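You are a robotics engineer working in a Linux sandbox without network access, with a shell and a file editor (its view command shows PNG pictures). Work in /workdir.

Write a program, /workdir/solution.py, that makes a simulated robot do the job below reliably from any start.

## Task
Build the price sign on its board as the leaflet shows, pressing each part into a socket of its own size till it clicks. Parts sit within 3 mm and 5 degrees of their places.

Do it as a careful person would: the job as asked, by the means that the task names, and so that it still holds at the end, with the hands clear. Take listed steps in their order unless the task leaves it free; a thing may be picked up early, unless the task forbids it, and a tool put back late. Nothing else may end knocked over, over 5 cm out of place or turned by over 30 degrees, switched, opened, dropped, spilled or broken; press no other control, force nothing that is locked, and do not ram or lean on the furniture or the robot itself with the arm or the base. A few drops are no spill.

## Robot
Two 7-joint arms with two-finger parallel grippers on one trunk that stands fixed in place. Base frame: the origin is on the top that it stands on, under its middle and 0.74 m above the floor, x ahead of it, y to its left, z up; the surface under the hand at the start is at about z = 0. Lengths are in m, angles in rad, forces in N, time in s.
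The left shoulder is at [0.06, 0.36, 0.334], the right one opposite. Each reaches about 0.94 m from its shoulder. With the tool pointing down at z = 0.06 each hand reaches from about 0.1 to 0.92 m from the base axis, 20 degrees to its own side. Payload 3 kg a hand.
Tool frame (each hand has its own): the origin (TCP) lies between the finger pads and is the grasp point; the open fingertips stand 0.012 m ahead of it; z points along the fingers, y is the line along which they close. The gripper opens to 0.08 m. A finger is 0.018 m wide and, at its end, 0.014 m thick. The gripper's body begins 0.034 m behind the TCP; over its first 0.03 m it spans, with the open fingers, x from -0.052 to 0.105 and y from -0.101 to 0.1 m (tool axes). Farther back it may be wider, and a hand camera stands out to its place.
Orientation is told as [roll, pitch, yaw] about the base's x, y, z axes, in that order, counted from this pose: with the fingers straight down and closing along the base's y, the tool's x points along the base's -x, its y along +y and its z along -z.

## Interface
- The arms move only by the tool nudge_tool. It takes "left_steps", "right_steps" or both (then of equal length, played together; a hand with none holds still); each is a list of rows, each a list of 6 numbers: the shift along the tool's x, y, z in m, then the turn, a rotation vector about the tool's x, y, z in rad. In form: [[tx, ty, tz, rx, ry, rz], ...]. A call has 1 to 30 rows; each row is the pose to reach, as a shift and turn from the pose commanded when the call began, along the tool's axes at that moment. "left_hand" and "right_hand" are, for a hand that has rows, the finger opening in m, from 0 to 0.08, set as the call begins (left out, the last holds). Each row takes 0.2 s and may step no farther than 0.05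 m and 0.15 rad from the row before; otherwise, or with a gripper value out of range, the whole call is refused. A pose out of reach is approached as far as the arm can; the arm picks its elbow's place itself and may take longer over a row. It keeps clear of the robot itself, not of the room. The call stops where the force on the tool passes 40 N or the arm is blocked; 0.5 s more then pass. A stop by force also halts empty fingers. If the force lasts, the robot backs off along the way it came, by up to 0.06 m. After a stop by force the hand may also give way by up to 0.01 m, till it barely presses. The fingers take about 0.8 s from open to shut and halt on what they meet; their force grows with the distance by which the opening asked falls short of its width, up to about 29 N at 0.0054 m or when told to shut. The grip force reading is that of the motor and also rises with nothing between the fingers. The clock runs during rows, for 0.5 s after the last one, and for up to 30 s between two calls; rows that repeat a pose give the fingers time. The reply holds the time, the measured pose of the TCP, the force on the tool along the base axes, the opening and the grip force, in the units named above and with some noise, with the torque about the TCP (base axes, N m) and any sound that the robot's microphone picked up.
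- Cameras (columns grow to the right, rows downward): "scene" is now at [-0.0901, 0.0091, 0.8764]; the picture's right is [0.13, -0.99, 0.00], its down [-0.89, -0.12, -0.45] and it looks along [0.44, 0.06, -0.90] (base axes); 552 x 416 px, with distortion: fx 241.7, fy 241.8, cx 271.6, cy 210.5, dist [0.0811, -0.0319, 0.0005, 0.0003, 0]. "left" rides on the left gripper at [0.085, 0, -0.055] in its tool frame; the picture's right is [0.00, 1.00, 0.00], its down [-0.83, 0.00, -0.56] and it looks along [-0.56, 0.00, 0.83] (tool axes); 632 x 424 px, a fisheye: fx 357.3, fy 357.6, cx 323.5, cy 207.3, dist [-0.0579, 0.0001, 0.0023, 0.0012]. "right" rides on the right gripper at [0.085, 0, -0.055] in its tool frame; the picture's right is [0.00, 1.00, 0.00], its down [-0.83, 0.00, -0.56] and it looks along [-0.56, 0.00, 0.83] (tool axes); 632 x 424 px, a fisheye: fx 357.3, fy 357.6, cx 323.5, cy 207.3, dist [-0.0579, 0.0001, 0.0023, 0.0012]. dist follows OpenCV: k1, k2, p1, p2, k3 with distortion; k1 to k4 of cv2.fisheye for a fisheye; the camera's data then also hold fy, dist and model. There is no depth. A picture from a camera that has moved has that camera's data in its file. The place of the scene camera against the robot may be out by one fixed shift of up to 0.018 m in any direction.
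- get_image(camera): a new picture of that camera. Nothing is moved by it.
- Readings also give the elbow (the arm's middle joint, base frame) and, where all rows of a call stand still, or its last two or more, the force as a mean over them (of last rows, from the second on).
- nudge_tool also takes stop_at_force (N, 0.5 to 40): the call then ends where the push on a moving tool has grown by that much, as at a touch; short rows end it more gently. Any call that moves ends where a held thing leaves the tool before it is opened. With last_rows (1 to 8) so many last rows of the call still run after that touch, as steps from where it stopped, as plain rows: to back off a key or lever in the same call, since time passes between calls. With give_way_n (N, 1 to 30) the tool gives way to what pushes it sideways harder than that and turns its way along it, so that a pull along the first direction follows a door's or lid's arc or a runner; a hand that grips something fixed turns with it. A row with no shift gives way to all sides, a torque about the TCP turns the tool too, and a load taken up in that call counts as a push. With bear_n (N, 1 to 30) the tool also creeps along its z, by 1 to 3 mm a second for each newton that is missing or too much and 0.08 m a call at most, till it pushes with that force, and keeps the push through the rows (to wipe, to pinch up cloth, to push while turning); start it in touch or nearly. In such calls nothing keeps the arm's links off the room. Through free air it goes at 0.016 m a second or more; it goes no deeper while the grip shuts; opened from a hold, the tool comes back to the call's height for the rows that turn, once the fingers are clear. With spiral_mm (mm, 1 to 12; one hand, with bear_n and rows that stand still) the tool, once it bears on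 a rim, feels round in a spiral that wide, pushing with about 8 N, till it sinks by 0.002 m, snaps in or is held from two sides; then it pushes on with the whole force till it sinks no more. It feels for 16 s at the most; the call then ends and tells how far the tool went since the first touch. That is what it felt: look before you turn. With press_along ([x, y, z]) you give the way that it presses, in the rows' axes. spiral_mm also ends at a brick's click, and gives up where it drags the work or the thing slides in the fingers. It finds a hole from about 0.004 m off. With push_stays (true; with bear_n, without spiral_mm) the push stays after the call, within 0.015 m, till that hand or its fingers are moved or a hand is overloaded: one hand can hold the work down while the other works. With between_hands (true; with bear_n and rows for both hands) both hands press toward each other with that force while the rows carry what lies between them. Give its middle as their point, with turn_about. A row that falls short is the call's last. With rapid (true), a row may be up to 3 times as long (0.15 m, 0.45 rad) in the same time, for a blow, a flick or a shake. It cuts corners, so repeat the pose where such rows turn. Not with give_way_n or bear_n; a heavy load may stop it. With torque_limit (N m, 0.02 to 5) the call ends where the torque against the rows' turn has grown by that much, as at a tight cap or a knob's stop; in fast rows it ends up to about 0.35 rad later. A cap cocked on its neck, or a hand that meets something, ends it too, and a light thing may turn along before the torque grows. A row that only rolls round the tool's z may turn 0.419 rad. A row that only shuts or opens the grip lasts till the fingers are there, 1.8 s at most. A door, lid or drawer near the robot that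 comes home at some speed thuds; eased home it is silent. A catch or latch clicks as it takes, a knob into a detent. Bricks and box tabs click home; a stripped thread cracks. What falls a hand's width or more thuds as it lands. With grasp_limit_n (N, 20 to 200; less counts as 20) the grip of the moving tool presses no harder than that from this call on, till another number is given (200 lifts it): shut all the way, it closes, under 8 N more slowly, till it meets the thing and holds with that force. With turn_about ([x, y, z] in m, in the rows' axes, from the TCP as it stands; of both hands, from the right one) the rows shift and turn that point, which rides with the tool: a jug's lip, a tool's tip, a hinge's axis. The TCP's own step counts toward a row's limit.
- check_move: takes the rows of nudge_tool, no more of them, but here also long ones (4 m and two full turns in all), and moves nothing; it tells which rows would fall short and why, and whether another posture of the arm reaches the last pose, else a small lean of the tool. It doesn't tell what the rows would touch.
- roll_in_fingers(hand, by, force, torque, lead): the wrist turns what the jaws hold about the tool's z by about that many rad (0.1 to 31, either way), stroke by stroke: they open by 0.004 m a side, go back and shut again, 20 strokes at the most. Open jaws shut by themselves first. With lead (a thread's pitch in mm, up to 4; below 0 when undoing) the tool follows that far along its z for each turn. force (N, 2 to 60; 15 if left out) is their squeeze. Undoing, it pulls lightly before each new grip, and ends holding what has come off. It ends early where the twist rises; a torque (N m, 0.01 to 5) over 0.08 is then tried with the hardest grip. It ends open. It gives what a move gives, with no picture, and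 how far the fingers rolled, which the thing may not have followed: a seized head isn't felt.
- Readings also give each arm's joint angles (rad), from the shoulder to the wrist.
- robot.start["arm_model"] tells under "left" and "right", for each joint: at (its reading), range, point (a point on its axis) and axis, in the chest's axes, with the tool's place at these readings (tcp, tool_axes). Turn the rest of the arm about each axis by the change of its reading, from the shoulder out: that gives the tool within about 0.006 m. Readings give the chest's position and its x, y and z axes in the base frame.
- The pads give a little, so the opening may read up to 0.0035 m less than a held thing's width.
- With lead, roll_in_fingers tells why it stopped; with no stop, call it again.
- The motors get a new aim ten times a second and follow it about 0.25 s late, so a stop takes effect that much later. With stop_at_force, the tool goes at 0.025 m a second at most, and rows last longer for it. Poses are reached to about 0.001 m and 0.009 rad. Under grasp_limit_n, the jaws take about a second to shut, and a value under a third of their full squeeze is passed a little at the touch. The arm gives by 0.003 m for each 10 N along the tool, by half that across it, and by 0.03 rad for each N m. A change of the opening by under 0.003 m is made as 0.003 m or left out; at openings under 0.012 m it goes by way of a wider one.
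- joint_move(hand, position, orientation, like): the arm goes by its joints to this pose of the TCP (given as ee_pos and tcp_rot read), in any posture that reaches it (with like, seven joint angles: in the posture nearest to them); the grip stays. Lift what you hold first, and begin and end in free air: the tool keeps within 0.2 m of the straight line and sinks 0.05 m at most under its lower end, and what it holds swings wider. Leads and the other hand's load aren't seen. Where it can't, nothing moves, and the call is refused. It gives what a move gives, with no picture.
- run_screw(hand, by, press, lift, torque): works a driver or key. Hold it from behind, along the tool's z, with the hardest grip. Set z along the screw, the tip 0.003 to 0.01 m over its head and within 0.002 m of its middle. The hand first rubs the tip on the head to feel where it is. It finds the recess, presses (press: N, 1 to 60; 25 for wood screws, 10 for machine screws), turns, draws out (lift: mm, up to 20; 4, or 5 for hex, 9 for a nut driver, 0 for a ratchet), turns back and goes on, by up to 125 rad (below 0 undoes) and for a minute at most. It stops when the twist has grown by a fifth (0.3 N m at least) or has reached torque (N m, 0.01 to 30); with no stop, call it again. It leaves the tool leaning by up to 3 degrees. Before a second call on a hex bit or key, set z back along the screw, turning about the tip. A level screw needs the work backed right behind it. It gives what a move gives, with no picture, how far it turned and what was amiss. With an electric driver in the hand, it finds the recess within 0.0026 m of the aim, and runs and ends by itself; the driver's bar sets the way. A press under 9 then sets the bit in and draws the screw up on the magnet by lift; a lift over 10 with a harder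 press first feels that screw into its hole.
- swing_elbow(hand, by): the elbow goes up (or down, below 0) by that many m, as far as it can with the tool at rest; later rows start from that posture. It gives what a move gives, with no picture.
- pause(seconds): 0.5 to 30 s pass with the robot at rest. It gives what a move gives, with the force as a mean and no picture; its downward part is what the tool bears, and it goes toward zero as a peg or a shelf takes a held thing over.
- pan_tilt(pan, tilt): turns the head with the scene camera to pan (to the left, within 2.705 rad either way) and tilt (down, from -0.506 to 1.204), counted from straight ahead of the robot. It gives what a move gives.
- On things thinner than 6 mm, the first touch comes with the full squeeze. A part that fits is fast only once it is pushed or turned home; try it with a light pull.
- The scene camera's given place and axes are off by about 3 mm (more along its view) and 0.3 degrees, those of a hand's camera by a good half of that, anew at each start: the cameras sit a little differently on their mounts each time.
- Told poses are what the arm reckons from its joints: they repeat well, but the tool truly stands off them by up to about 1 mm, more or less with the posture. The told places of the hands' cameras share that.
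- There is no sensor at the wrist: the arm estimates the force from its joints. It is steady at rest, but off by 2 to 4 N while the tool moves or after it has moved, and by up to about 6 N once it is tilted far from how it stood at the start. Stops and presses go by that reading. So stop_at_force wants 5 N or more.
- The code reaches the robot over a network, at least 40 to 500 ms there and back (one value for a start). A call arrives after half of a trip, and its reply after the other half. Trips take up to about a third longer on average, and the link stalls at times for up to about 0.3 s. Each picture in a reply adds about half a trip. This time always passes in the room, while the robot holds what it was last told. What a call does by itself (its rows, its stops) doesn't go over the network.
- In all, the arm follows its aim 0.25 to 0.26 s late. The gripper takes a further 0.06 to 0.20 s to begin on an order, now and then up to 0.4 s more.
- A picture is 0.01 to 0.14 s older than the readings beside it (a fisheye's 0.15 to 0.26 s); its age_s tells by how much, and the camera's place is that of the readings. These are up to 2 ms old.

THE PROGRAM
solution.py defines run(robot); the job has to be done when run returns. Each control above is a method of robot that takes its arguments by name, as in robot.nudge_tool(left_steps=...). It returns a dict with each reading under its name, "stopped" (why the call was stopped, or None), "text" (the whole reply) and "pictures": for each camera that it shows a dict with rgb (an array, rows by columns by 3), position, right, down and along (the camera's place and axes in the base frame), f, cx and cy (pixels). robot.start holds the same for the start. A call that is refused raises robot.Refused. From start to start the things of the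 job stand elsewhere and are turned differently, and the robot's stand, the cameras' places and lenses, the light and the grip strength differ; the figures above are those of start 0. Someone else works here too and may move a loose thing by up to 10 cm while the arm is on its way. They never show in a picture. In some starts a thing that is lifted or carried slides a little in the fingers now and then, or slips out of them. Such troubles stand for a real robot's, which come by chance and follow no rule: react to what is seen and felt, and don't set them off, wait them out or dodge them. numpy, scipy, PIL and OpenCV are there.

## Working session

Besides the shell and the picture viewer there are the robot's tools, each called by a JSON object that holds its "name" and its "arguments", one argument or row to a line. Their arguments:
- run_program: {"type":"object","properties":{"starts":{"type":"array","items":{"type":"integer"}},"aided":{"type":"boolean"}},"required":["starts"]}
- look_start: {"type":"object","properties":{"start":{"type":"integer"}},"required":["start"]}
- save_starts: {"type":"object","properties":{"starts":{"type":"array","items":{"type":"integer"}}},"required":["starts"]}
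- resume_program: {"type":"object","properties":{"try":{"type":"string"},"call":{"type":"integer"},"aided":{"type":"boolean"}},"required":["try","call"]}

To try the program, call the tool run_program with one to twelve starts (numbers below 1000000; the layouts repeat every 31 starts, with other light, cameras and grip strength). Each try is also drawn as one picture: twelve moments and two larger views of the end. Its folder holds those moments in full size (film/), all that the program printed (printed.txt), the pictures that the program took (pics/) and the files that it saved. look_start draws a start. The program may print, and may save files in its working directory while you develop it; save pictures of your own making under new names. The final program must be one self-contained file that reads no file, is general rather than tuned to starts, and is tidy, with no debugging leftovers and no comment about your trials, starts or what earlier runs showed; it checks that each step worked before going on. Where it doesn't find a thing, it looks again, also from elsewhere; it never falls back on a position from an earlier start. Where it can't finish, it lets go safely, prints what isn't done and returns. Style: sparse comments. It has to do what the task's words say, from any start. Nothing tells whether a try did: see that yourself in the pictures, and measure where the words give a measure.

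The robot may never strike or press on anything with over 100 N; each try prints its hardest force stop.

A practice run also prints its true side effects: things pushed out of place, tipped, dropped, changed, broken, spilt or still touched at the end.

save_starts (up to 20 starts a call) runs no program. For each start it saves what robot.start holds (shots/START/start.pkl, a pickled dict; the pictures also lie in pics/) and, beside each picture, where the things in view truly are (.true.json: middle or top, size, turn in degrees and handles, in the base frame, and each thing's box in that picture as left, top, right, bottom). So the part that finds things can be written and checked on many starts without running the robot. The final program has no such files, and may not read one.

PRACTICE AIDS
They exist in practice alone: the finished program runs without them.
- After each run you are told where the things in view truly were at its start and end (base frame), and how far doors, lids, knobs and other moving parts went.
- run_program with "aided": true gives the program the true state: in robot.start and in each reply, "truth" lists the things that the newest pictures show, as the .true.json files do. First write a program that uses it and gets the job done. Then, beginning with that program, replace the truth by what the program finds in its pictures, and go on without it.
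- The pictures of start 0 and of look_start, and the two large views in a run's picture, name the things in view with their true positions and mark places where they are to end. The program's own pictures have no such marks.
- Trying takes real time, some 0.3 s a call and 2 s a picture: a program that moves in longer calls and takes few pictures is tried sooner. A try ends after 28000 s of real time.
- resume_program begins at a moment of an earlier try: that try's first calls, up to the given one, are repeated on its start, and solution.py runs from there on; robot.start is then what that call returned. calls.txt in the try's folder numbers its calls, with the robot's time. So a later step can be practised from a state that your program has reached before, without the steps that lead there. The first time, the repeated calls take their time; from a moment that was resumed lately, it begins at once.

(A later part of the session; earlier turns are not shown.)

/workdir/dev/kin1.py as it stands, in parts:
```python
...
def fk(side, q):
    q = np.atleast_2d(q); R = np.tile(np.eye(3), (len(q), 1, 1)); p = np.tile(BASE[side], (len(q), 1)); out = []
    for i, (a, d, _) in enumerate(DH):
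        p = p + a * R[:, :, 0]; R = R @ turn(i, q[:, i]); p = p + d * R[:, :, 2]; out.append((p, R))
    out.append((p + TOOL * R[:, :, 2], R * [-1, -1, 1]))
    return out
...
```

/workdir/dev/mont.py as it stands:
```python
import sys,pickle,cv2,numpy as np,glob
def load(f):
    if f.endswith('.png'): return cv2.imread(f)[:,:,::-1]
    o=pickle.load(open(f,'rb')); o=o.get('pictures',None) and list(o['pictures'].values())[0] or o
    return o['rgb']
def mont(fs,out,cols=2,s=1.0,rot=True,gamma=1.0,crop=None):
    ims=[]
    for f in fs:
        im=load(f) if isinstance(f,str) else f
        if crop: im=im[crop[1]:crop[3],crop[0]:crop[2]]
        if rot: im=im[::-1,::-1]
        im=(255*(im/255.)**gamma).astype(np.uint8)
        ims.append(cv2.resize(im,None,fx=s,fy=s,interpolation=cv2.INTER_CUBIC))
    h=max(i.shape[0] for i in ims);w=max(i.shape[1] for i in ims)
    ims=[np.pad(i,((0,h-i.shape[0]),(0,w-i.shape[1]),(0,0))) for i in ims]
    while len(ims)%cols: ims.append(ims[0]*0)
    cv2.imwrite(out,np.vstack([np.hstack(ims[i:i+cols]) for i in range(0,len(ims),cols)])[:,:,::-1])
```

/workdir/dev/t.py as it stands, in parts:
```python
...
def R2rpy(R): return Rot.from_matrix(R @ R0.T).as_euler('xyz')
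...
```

{"name": "run_program", "arguments": {
  "starts": [3],
  "aided": true
}}

```text
start 3: the program ran to its end; ended at 88 s after 76 calls; force stops 0; side effects: none; picture: runs/007_start3/film.png
truly, at the start (base frame, m): sign board middle [0.325, 0.0, 0.012], turned -90.0 degrees; short red bar middle [0.15, 0.197, 0.007], turned -42.0 degrees; short red bar middle [0.319, 0.316, 0.007], turned -122.0 degrees; short red bar middle [0.303, 0.183, 0.007], turned 23.0 degrees; long red bar middle [0.487, 0.026, 0.007], turned 0.0 degrees; long red bar middle [0.562, 0.274, 0.007], turned -69.0 degrees; long red bar middle [0.435, 0.34, 0.007], turned -58.0 degrees; long red bar middle [0.382, 0.187, 0.007], turned 152.0 degrees; short green bar middle [0.463, -0.042, 0.006], turned -167.0 degrees; short green bar middle [0.316, -0.158, 0.006], turned -161.0 degrees; short green bar middle [0.415, -0.349, 0.006], turned -83.0 degrees; long green bar middle [0.18, -0.174, 0.006], turned 103.0 degrees; long green bar middle [0.49, -0.113, 0.006], turned 78.0 degrees; long green bar middle [0.313, -0.291, 0.006], turned -32.0 degrees; long green bar middle [0.368, -0.212, 0.006], turned -79.0 degrees; yellow dot middle [0.424, 0.275, 0.007], turned -74.0 degrees
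truly, at the end (base frame, m): sign board middle [0.325, 0.0, 0.012], turned -90.0 degrees; short red bar middle [0.15, 0.197, 0.007], turned -42.0 degrees; short green bar middle [0.316, -0.158, 0.006], turned -161.0 degrees; long green bar middle [0.18, -0.174, 0.006], turned 103.0 degrees; long green bar middle [0.313, -0.291, 0.006], turned -32.0 degrees; long green bar middle [0.368, -0.212, 0.006], turned -79.0 degrees; blue driver middle [0.215, -0.332, 0.01], turned 173.0 degrees; black visor middle [0.137, 0.029, 0.006], turned 58.0 degrees; led tile middle [0.28, -0.575, 0.008], turned -94.0 degrees; led tile middle [0.36, -0.565, 0.008], turned -93.0 degrees; louvred mask middle [0.41, -0.71, 0.01], turned -92.0 degrees; louvred mask middle [0.485, -0.71, 0.01], turned -90.0 degrees
.096  2.17  -0.144] sink 0.0 dev 0.14266234164323421
  jm right dq 1.19 err [-0.035  0.005  0.036 -0.002  0.009 -0.    -0.004] dp [ 1.   1.2 -0.1] None dt 3.7 3.4
plan right [ 1.358  0.134 -2.442 -2.276  0.105  2.17  -0.148] [ 0.848  0.371 -2.447 -2.46   0.281  2.152 -0.22 ] sink 0.0 dev 0.015853337135413075
  jm right dq 0.51 err [-0.038  0.015  0.037 -0.001  0.021 -0.001 -0.016] dp [-0.  -0.1  0.4] None dt 2.5 2.1
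plan left [-1.272 -1.344  1.061 -2.85   1.023  1.651 -1.016] [-2.546  0.016  1.27  -2.444 -0.023  2.448 -0.258] sink 0.0019061686930752775 dev 0.02599828669552358
  jm left dq 1.36 err [ 0.169 -0.004 -0.169  0.002  0.    -0.002  0.001] dp [-0.2 -0.   0.1] None dt 3.1 3.5
plan left [-2.377  0.012  1.101 -2.442 -0.023  2.446 -0.257] [-1.706  0.831  0.443 -1.522 -0.421  2.257  0.45 ] sink 0.0 dev 0.07430286515537243
REFUSED it found no way there; nothing moved 0.2459709644317627
  jm left dq 0.23 err [-0.062  0.02   0.064 -0.001 -0.038 -0.001  0.029] dp [ 0.146  0.322 -0.503] None dt 1.5 1.2
  jm left dq 0.23 err [ 0.016 -0.004 -0.018  0.001  0.013  0.001 -0.009] dp [ 0.134 -0.441 -0.389] None dt 1.2 1.1
REFUSED it found no way there; nothing moved 0.9186835289001465
REFUSED it found no way there; nothing moved 0.25278759002685547
plan left [-2.025  0.417  0.754 -1.981 -0.209  2.353  0.087] [-1.776  0.985  0.569 -1.464 -0.623  2.264 -1.005] sink 0.0 dev 0.022343859689537702
REFUSED it found no way there; nothing moved 0.35089588165283203
  jm left dq 0.27 err [ 0.015 -0.007 -0.015 -0.002  0.011  0.001 -0.006] dp [0.153 0.411 0.53 ] None dt 2.2 1.1
REFUSED it found no way there; nothing moved 0.27585721015930176
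REFUSED it found no way there; nothing moved 0.2767765522003174
REFUSED it found no way there; nothing moved 0.27991271018981934
plan left [-1.948  0.552  0.693 -1.854 -0.302  2.332 -0.192] [-1.63   0.874  0.337 -1.555 -0.37   2.365  0.431] sink 0.0 dev 0.0075512626418051555
REFUSED it found no way there; nothing moved 0.30998730659484863
REFUSED it found no way there; nothing moved 0.26866602897644043
REFUSED it found no way there; nothing moved 0.253739595413208
REFUSED it found no way there; nothing moved 0.277418851852417
REFUSED it found no way there; nothing moved 0.28360724449157715
plan left [-1.948  0.552  0.693 -1.854 -0.302  2.332 -0.192] [-1.396  0.893  0.116 -1.464 -0.127  2.349  1.867] sink 0.0 dev 0.005982660724784718
  jm left dq 2.06 err [ 0.038 -0.005 -0.048 -0.004  0.048  0.005 -0.024] dp [ 0.1  0.3 -0.2] None dt 5.8 3.2
```

```bash
cd /workdir; d=$(ls -d runs/* | tail -1); echo $d; cat $d/printed.txt | cut -c1-900; python3 -c "
import sys; sys.path.insert(0,'dev')
from mont import *
f=sorted(glob.glob('$d/snap*.pkl'))
mont(f,'dev/m0.png',3,1.0,gamma=0.7)
"
```

```text
runs/007_start3
plan left [-0.724  0.066  0.222 -2.14  -0.017  2.207 -0.49 ] [-0.501 -0.547  0.349 -2.808  0.236  2.274 -0.354] sink 0.0 dev 0.03164286686961275
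  jm left dq 0.67 err [ 0.018  0.001 -0.019  0.    -0.011  0.001  0.007] dp [-0.1  0.3  0.6] None dt 1.9 1.9
plan right [ 0.012 -0.539  0.054 -2.69   0.035  2.152  0.04 ] [ 1.726 -1.169 -1.459 -2.887 -1.164  2.706 -1.828] sink 0.0 dev 0.1082692536657256
REFUSED it found no way there; nothing moved 0.2731640338897705
  jm right dq 0.47 err [-0.017  0.003  0.019 -0.001  0.01   0.001 -0.008] dp [-0.13   0.206 -0.21 ] None dt 1.8 1.4
  jm right dq 0.46 err [ 0.005 -0.003 -0.006 -0.002 -0.011  0.001  0.002] dp [ 0.146  0.329 -0.61 ] None dt 1.6 1.6
  jm right dq 0.47 err [-0.02   0.027  0.02  -0.007  0.033  0.022 -0.025] dp [-0.391  0.101 -0.388] None dt 1.6 2.2
REFUSED it found no way there; nothing moved 0.2893531322479248
plan left [-0.483 -0.545  0.33  -2.808  0.225  2.276 -0.347] [-2.112 -1.398  1.927 -2.645  2.023  2.933 -0.239] sink 0.0 dev 0.171623623067769
  jm left dq 1.8 err [ 0.009 -0.017 -0.002 -0.006 -0.011 -0.022  0.021] dp [ 0.    -0.071 -0.014] None dt 3.7 3.2
[]
["right joints allow a turn about the tool's z of: [4.712, -2.443]"]
15 -0.004 every row is in reach dict_keys(['stopped', 'text', 'every row is in reach', 'truth', 'pictures'])
time: 23.1
left_ee_pos: [0.33, 0.0071, 0.1912]
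left_tcp_rot: [0.004, -1.051, -1.574]
left_force: [-1.5, -0.5, 3.0]
left_ft_torque: [0.28, -0.06, 0.44]
left_gripper_width: 0.0282
left_finger_force: 0.0
left_joint angles: [2.101, -1.422, -1.929, 2.649, -2.019, 0.227, 0.216]
left_elbow: [0.2869, 0.5941, 0.352]
right_ee_pos: [0.3306, -0.0143, 0.2045]
right_tcp_rot: [-0.574, -0.188, 2.366]
right_force: [1.6, 0.3, 1.3]
right_ft_torque: [-0.38, 0.2, 0.12]
right_gripper_width: 0.0282
right_finger_force: 0.1
right_joint angles: [1.265, -0.113, -0.599, 2.861, -0.773, -0.248, -0.853]
right_elbow: [0.1138, -0.343, 0.6559]
right joints allow a turn about the tool's z of: [4.887, -3.142]
chest position: [-0.0, 0.0, 0.3339]
chest axes: [[1.0, 0.0, 0.0], [0.0, 1.0, 0.0], [0.0, 0.0, 1.0]]
head pan, tilt: [0.072, 1.122]
["right joints allow a turn about the tool's z of: [4.538, -2.967]"]
plan right [ 1.361 -0.604 -0.864 -2.953 -0.974  2.999 -0.901] [ 1.732 -1.2   -1.468 -2.883 -1.196  2.678 -1.809] sink 0.0 dev 0.02866008941580612
REFUSED it found no way there; nothing moved 0.25591254234313965
  jm right dq 0.23 err [-0.019  0.015  0.022 -0.008  0.053  0.017 -0.04 ] dp [ 0.145 -0.109 -0.299] None dt 1.4 1.0
  jm right dq 0.19 err [-0.012  0.021  0.016 -0.004  0.038  0.017 -0.031] dp [ 0.05  -0.191 -0.481] None dt 1.2 1.1
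  jm right dq 0.2 err [-0.011  0.02   0.01  -0.004  0.038  0.022 -0.031] dp [ 0.286 -0.298  0.185] None dt 1.2 1.2
REFUSED it found no way there; nothing moved 0.2591264247894287
plan left [-2.103 -1.422  1.929 -2.649  2.019  2.913 -0.218] [-2.134 -1.209  1.769 -2.685  1.721  2.762 -0.182] sink 0.0 dev 0.0031054642889000944
  jm left dq 0.3 err [-0.006  0.022  0.001  0.001 -0.004  0.017 -0.005] dp [ 0.    -0.071  0.086] None dt 1.4 1.9
[]
["right joints allow a turn about the tool's z of: [5.236, -0.524]"]
0 -0.004 every row is in reach dict_keys(['stopped', 'text', 'every row is in reach', 'truth', 'pictures'])
plan right [ 1.628 -1.028 -1.307 -2.906 -1.103  2.782 -1.609] [ 1.743 -1.278 -1.486 -2.874 -1.264  2.609 -1.771] sink 0.0 dev 0.003342704355641016
REFUSED it found no way there; nothing moved 0.2910580635070801
  jm right dq 0.06 err [-0.011  0.038  0.013 -0.006  0.038  0.036 -0.027] dp [ 0.228 -0.013 -0.36 ] None dt 1.4 0.9
  jm right dq 0.1 err [-0.006  0.032  0.014 -0.004  0.043  0.025 -0.027] dp [0.008 0.204 0.238] None dt 1.0 1.0
REFUSED it found no way there; nothing moved 0.9450030326843262
REFUSED it found no way there; nothing moved 0.26894044876098633
plan left [-2.14  -1.189  1.772 -2.684  1.721  2.781 -0.188] [-2.162 -1.201  1.734 -2.67   1.692  2.752 -0.201] sink 0.0 dev 0.00012411328065596475
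  jm left dq 0.04 err [-0.006  0.028  0.001  0.001 -0.004  0.022 -0.007] dp [-0.4   -0.057 -0.128] None dt 1.3 0.7
[]
["right joints allow a turn about the tool's z of: [5.411, 0.0]"]
0 0.012 every row is in reach dict_keys(['stopped', 'text', 'every row is in reach', 'truth', 'pictures'])
plan right [ 1.677 -1.119 -1.384 -2.894 -1.14   2.723 -1.717] [ 1.748 -1.327 -1.495 -2.869 -1.301  2.564 -1.752] sink 0.0 dev 0.0015354620559598902
REFUSED it found no way there; nothing moved 0.26381969451904297
  jm right dq 0.05 err [-0.009  0.042  0.011 -0.006  0.037  0.044 -0.023] dp [0.437 0.259 0.308] None dt 1.3 0.8
REFUSED it found no way there; nothing moved 0.2596704959869385
REFUSED it found no way there; nothing moved 0.2867558002471924
REFUSED it found no way there; nothing moved 0.9594478607177734
plan left [-2.168 -1.175  1.737 -2.669  1.691  2.775 -0.208] [-2.169 -1.47   1.96  -2.55   2.322  3.085 -0.488] sink 0.0 dev 0.012921283004286197
  jm left dq 0.63 err [-0.011  0.021 -0.01   0.012  0.067  0.015 -0.086] dp [-0.6    0.443  0.072] None dt 2.4 1.6
[]
["right joints allow a turn about the tool's z of: [5.411, 0.0]"]
25 0.012 every row is in reach dict_keys(['stopped', 'text', 'every row is in reach', 'truth', 'pictures'])
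plan right [ 1.686 -1.129 -1.401 -2.894 -1.143  2.727 -1.749] [ 0.996 -1.    -0.851 -2.893 -0.757  1.969  0.794] sink 0.0001279629003450855 dev 0.030038728736246176
  jm right dq 2.54 err [ 0.02  -0.012 -0.015  0.003 -0.014 -0.016  0.016] dp [ 0.   0.2 -0.2] None dt 4.6 4.0
plan left [-2.18  -1.447  1.95  -2.538  2.386  3.102 -0.572] [-1.329 -1.438  1.089 -2.84   1.072  1.561 -1.062] sink 0.0 dev 0.11969455980749885
  jm left dq 1.54 err [ 0.058  0.092 -0.03  -0.012 -0.049  0.087  0.046] dp [-0.4  0.6  0. ] None dt 3.0 3.2
plan right [ 1.016 -1.012 -0.866 -2.89  -0.773  1.953  0.81 ] [ 2.32  -1.106 -1.525 -2.634 -1.294  1.952 -1.331] sink 0.0 dev 0.04038187098874991
  jm right dq 2.14 err [-0.004  0.068 -0.002 -0.003  0.039  0.06  -0.02 ] dp [-0.3  0.1 -0.3] None dt 3.7 3.1
plan right [ 2.316 -1.038 -1.527 -2.637 -1.255  2.013 -1.351] [ 2.053 -1.224 -1.656 -2.821 -1.268  2.102 -1.005] sink 0.0 dev 0.009450108925689387
  jm right dq 0.35 err [ 0.003  0.056  0.005 -0.005  0.032  0.049 -0.013] dp [-0.3 -0.3 -0.1] None dt 1.7 1.4
plan right [ 2.056 -1.168 -1.651 -2.826 -1.236  2.151 -1.018] [ 2.259 -1.204 -1.61  -2.756 -1.293  1.674 -2.575] sink 0.0 dev 0.006614317609321757
  jm right dq 1.56 err [-0.001  0.038  0.001 -0.003  0.017  0.033 -0.01 ] dp [ 0.  -0.3  0. ] None dt 3.2 2.3
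plan right [ 2.258 -1.166 -1.609 -2.759 -1.276  1.707 -2.585] [ 2.605  1.058 -2.094 -2.776  0.914  1.878  0.794] sink 0.009118021574637564 dev 0.14356348697877078
  jm right dq 3.38 err [-0.022  0.029  0.015  0.006  0.02  -0.029 -0.016] dp [-0.5  0.5  0.2] None dt 5.7 5.6
plan right [ 2.583  1.087 -2.079 -2.77   0.934  1.849  0.778] [ 1.393  0.129 -2.478 -2.274  0.096  2.17  -0.144] sink 0.0 dev 0.14266234164323421
  jm right dq 1.19 err [-0.035  0.005  0.036 -0.002  0.009 -0.    -0.004] dp [ 1.   1.2 -0.1] None dt 3.7 3.4
plan right [ 1.358  0.134 -2.442 -2.276  0.105  2.17  -0.148] [ 0.848  0.371 -2.447 -2.46   0.281  2.152 -0.22 ] sink 0.0 dev 0.015853337135413075
  jm right dq 0.51 err [-0.038  0.015  0.037 -0.001  0.021 -0.001 -0.016] dp [-0.  -0.1  0.4] None dt 2.5 2.1
plan left [-1.272 -1.344  1.061 -2.85   1.023  1.651 -1.016] [-2.546  0.016  1.27  -2.444 -0.023  2.448 -0.258] sink 0.0019061686930752775 dev 0.02599828669552358
  jm left dq 1.36 err [ 0.169 -0.004 -0.169  0.002  0.    -0.002  0.001] dp [-0.2 -0.   0.1] None dt 3.1 3.5
plan left [-2.377  0.012  1.101 -2.442 -0.023  2.446 -0.257] [-1.706  0.831  0.443 -1.522 -0.421  2.257  0.45 ] sink 0.0 dev 0.07430286515537243
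REFUSED it found no way there; nothing moved 0.2459709644317627
  jm left dq 0.23 err [-0.062  0.02   0.064 -0.001 -0.038 -0.001  0.029] dp [ 0.146  0.322 -0.503] None dt 1.5 1.2
  jm left dq 0.23 err [ 0.016 -0.004 -0.018  0.001  0.013  0.001 -0.009] dp [ 0.134 -0.441 -0.389] None dt 1.2 1.1
REFUSED it found no way there; nothing moved 0.9186835289001465
REFUSED it found no way there; nothing moved 0.25278759002685547
plan left [-2.025  0.417  0.754 -1.981 -0.209  2.353  0.087] [-1.776  0.985  0.569 -1.464 -0.623  2.264 -1.005] sink 0.0 dev 0.022343859689537702
REFUSED it found no way there; nothing moved 0.35089588165283203
  jm left dq 0.27 err [ 0.015 -0.007 -0.015 -0.002  0.011  0.001 -0.006] dp [0.153 0.411 0.53 ] None dt 2.2 1.1
REFUSED it found no way there; nothing moved 0.27585721015930176
REFUSED it found no way there; nothing moved 0.2767765522003174
REFUSED it found no way there; nothing moved 0.27991271018981934
plan left [-1.948  0.552  0.693 -1.854 -0.302  2.332 -0.192] [-1.63   0.874  0.337 -1.555 -0.37   2.365  0.431] sink 0.0 dev 0.0075512626418051555
REFUSED it found no way there; nothing moved 0.30998730659484863
REFUSED it found no way there; nothing moved 0.26866602897644043
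REFUSED it found no way there; nothing moved 0.253739595413208
REFUSED it found no way there; nothing moved 0.277418851852417
REFUSED it found no way there; nothing moved 0.28360724449157715
plan left [-1.948  0.552  0.693 -1.854 -0.302  2.332 -0.192] [-1.396  0.893  0.116 -1.464 -0.127  2.349  1.867] sink 0.0 dev 0.005982660724784718
  jm left dq 2.06 err [ 0.038 -0.005 -0.048 -0.004  0.048  0.005 -0.024] dp [ 0.1  0.3 -0.2] None dt 5.8 3.2
```

View /workdir/dev/m0.png

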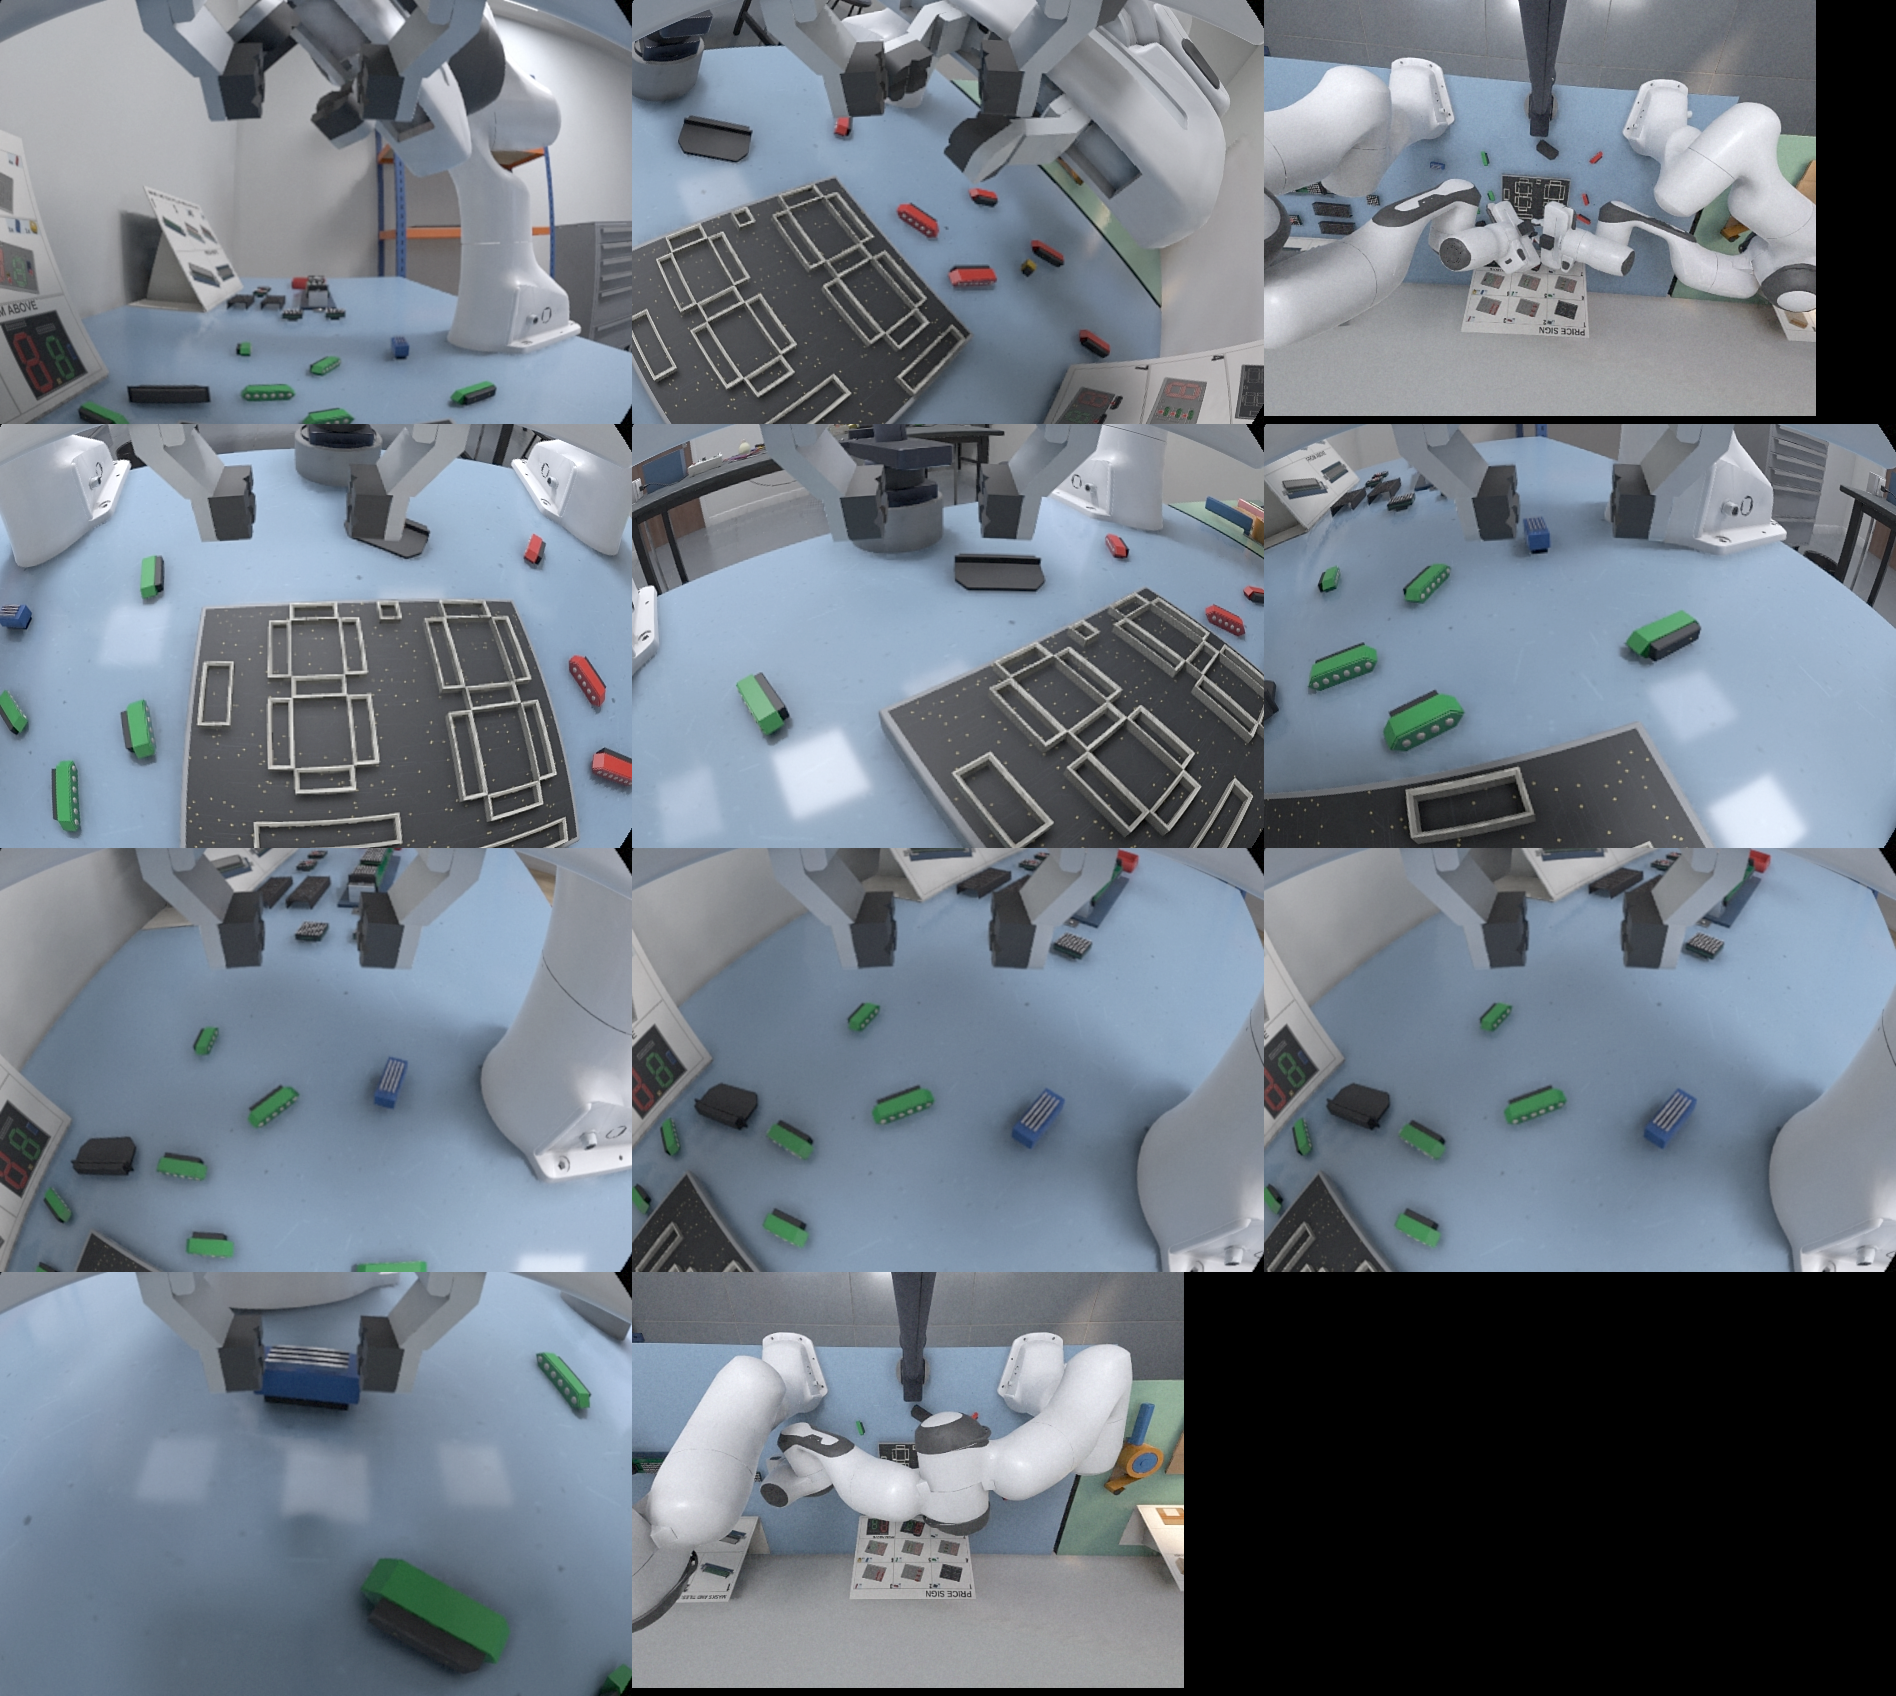

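```bash
cd /workdir; cat dev/lib0.py dev/kin1.py > dev/t.py; cat >> dev/t.py <<'EOF'
np.set_printoptions(precision=3,suppress=True,linewidth=150)
for nm,q in (('ref',[1.726,-1.169,-1.459,-2.887,-1.164,2.706,-1.828]),('ok',[ 1.686,-1.129,-1.401,-2.894,-1.143,2.727,-1.749]),('ok',[ 1.628,-1.028,-1.307,-2.906,-1.103,2.782,-1.609])):
    F=fk('right',q); print(nm,[p[0] for p,R in F],R2rpy(F[-1][1][0]))
EOF
python3 dev/t.py
```

```text
ref [array([ 0.06 , -0.36 ,  0.334]), array([ 0.06 , -0.36 ,  0.334]), array([ 0.105, -0.647,  0.458]), array([ 0.185, -0.631,  0.466]), array([ 0.308, -0.277,  0.347]), array([ 0.308, -0.277,  0.347]), array([ 0.33 , -0.217,  0.407]), array([ 0.33 , -0.071,  0.261])] [-0.785 -0.     3.141]
ok [array([ 0.06 , -0.36 ,  0.334]), array([ 0.06 , -0.36 ,  0.334]), array([ 0.093, -0.644,  0.469]), array([ 0.173, -0.628,  0.482]), array([ 0.305, -0.28 ,  0.358]), array([ 0.305, -0.28 ,  0.358]), array([ 0.327, -0.22 ,  0.418]), array([ 0.336, -0.075,  0.27 ])] [-0.776 -0.016  3.064]
ok [array([ 0.06 , -0.36 ,  0.334]), array([ 0.06 , -0.36 ,  0.334]), array([ 0.075, -0.63 ,  0.497]), array([ 0.154, -0.614,  0.516]), array([ 0.299, -0.28 ,  0.371]), array([ 0.299, -0.28 ,  0.371]), array([ 0.319, -0.217,  0.43 ]), array([ 0.34 , -0.079,  0.278])] [-0.745 -0.046  2.936]
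```

```bash
cd /workdir; python3 -c "
import sys; sys.path.insert(0,'dev')
from mont import *
def c(f,x,y,w=200,h=140): 
    im=load(f)[::-1,::-1]; return np.ascontiguousarray(im[y:y+h,x:x+w])
a='runs/004_start3/snap%03d.pkl'; b='runs/005_start3/snap%03d.pkl'; d='runs/007_start3/snap%03d.pkl'
ims=[c(d%5,120,290),c(a%11,320,200),c(a%18,220,80),c(a%16,220,90),c(b%7,220,140,200,150),c(b%9,170,90,240,180),c(d%9,220,50),c(a%19,220,100),c(d%9,330,280)]
mont(ims,'dev/m0.png',3,2.7,rot=False,gamma=0.55)
"
```

```text
(no output)
```

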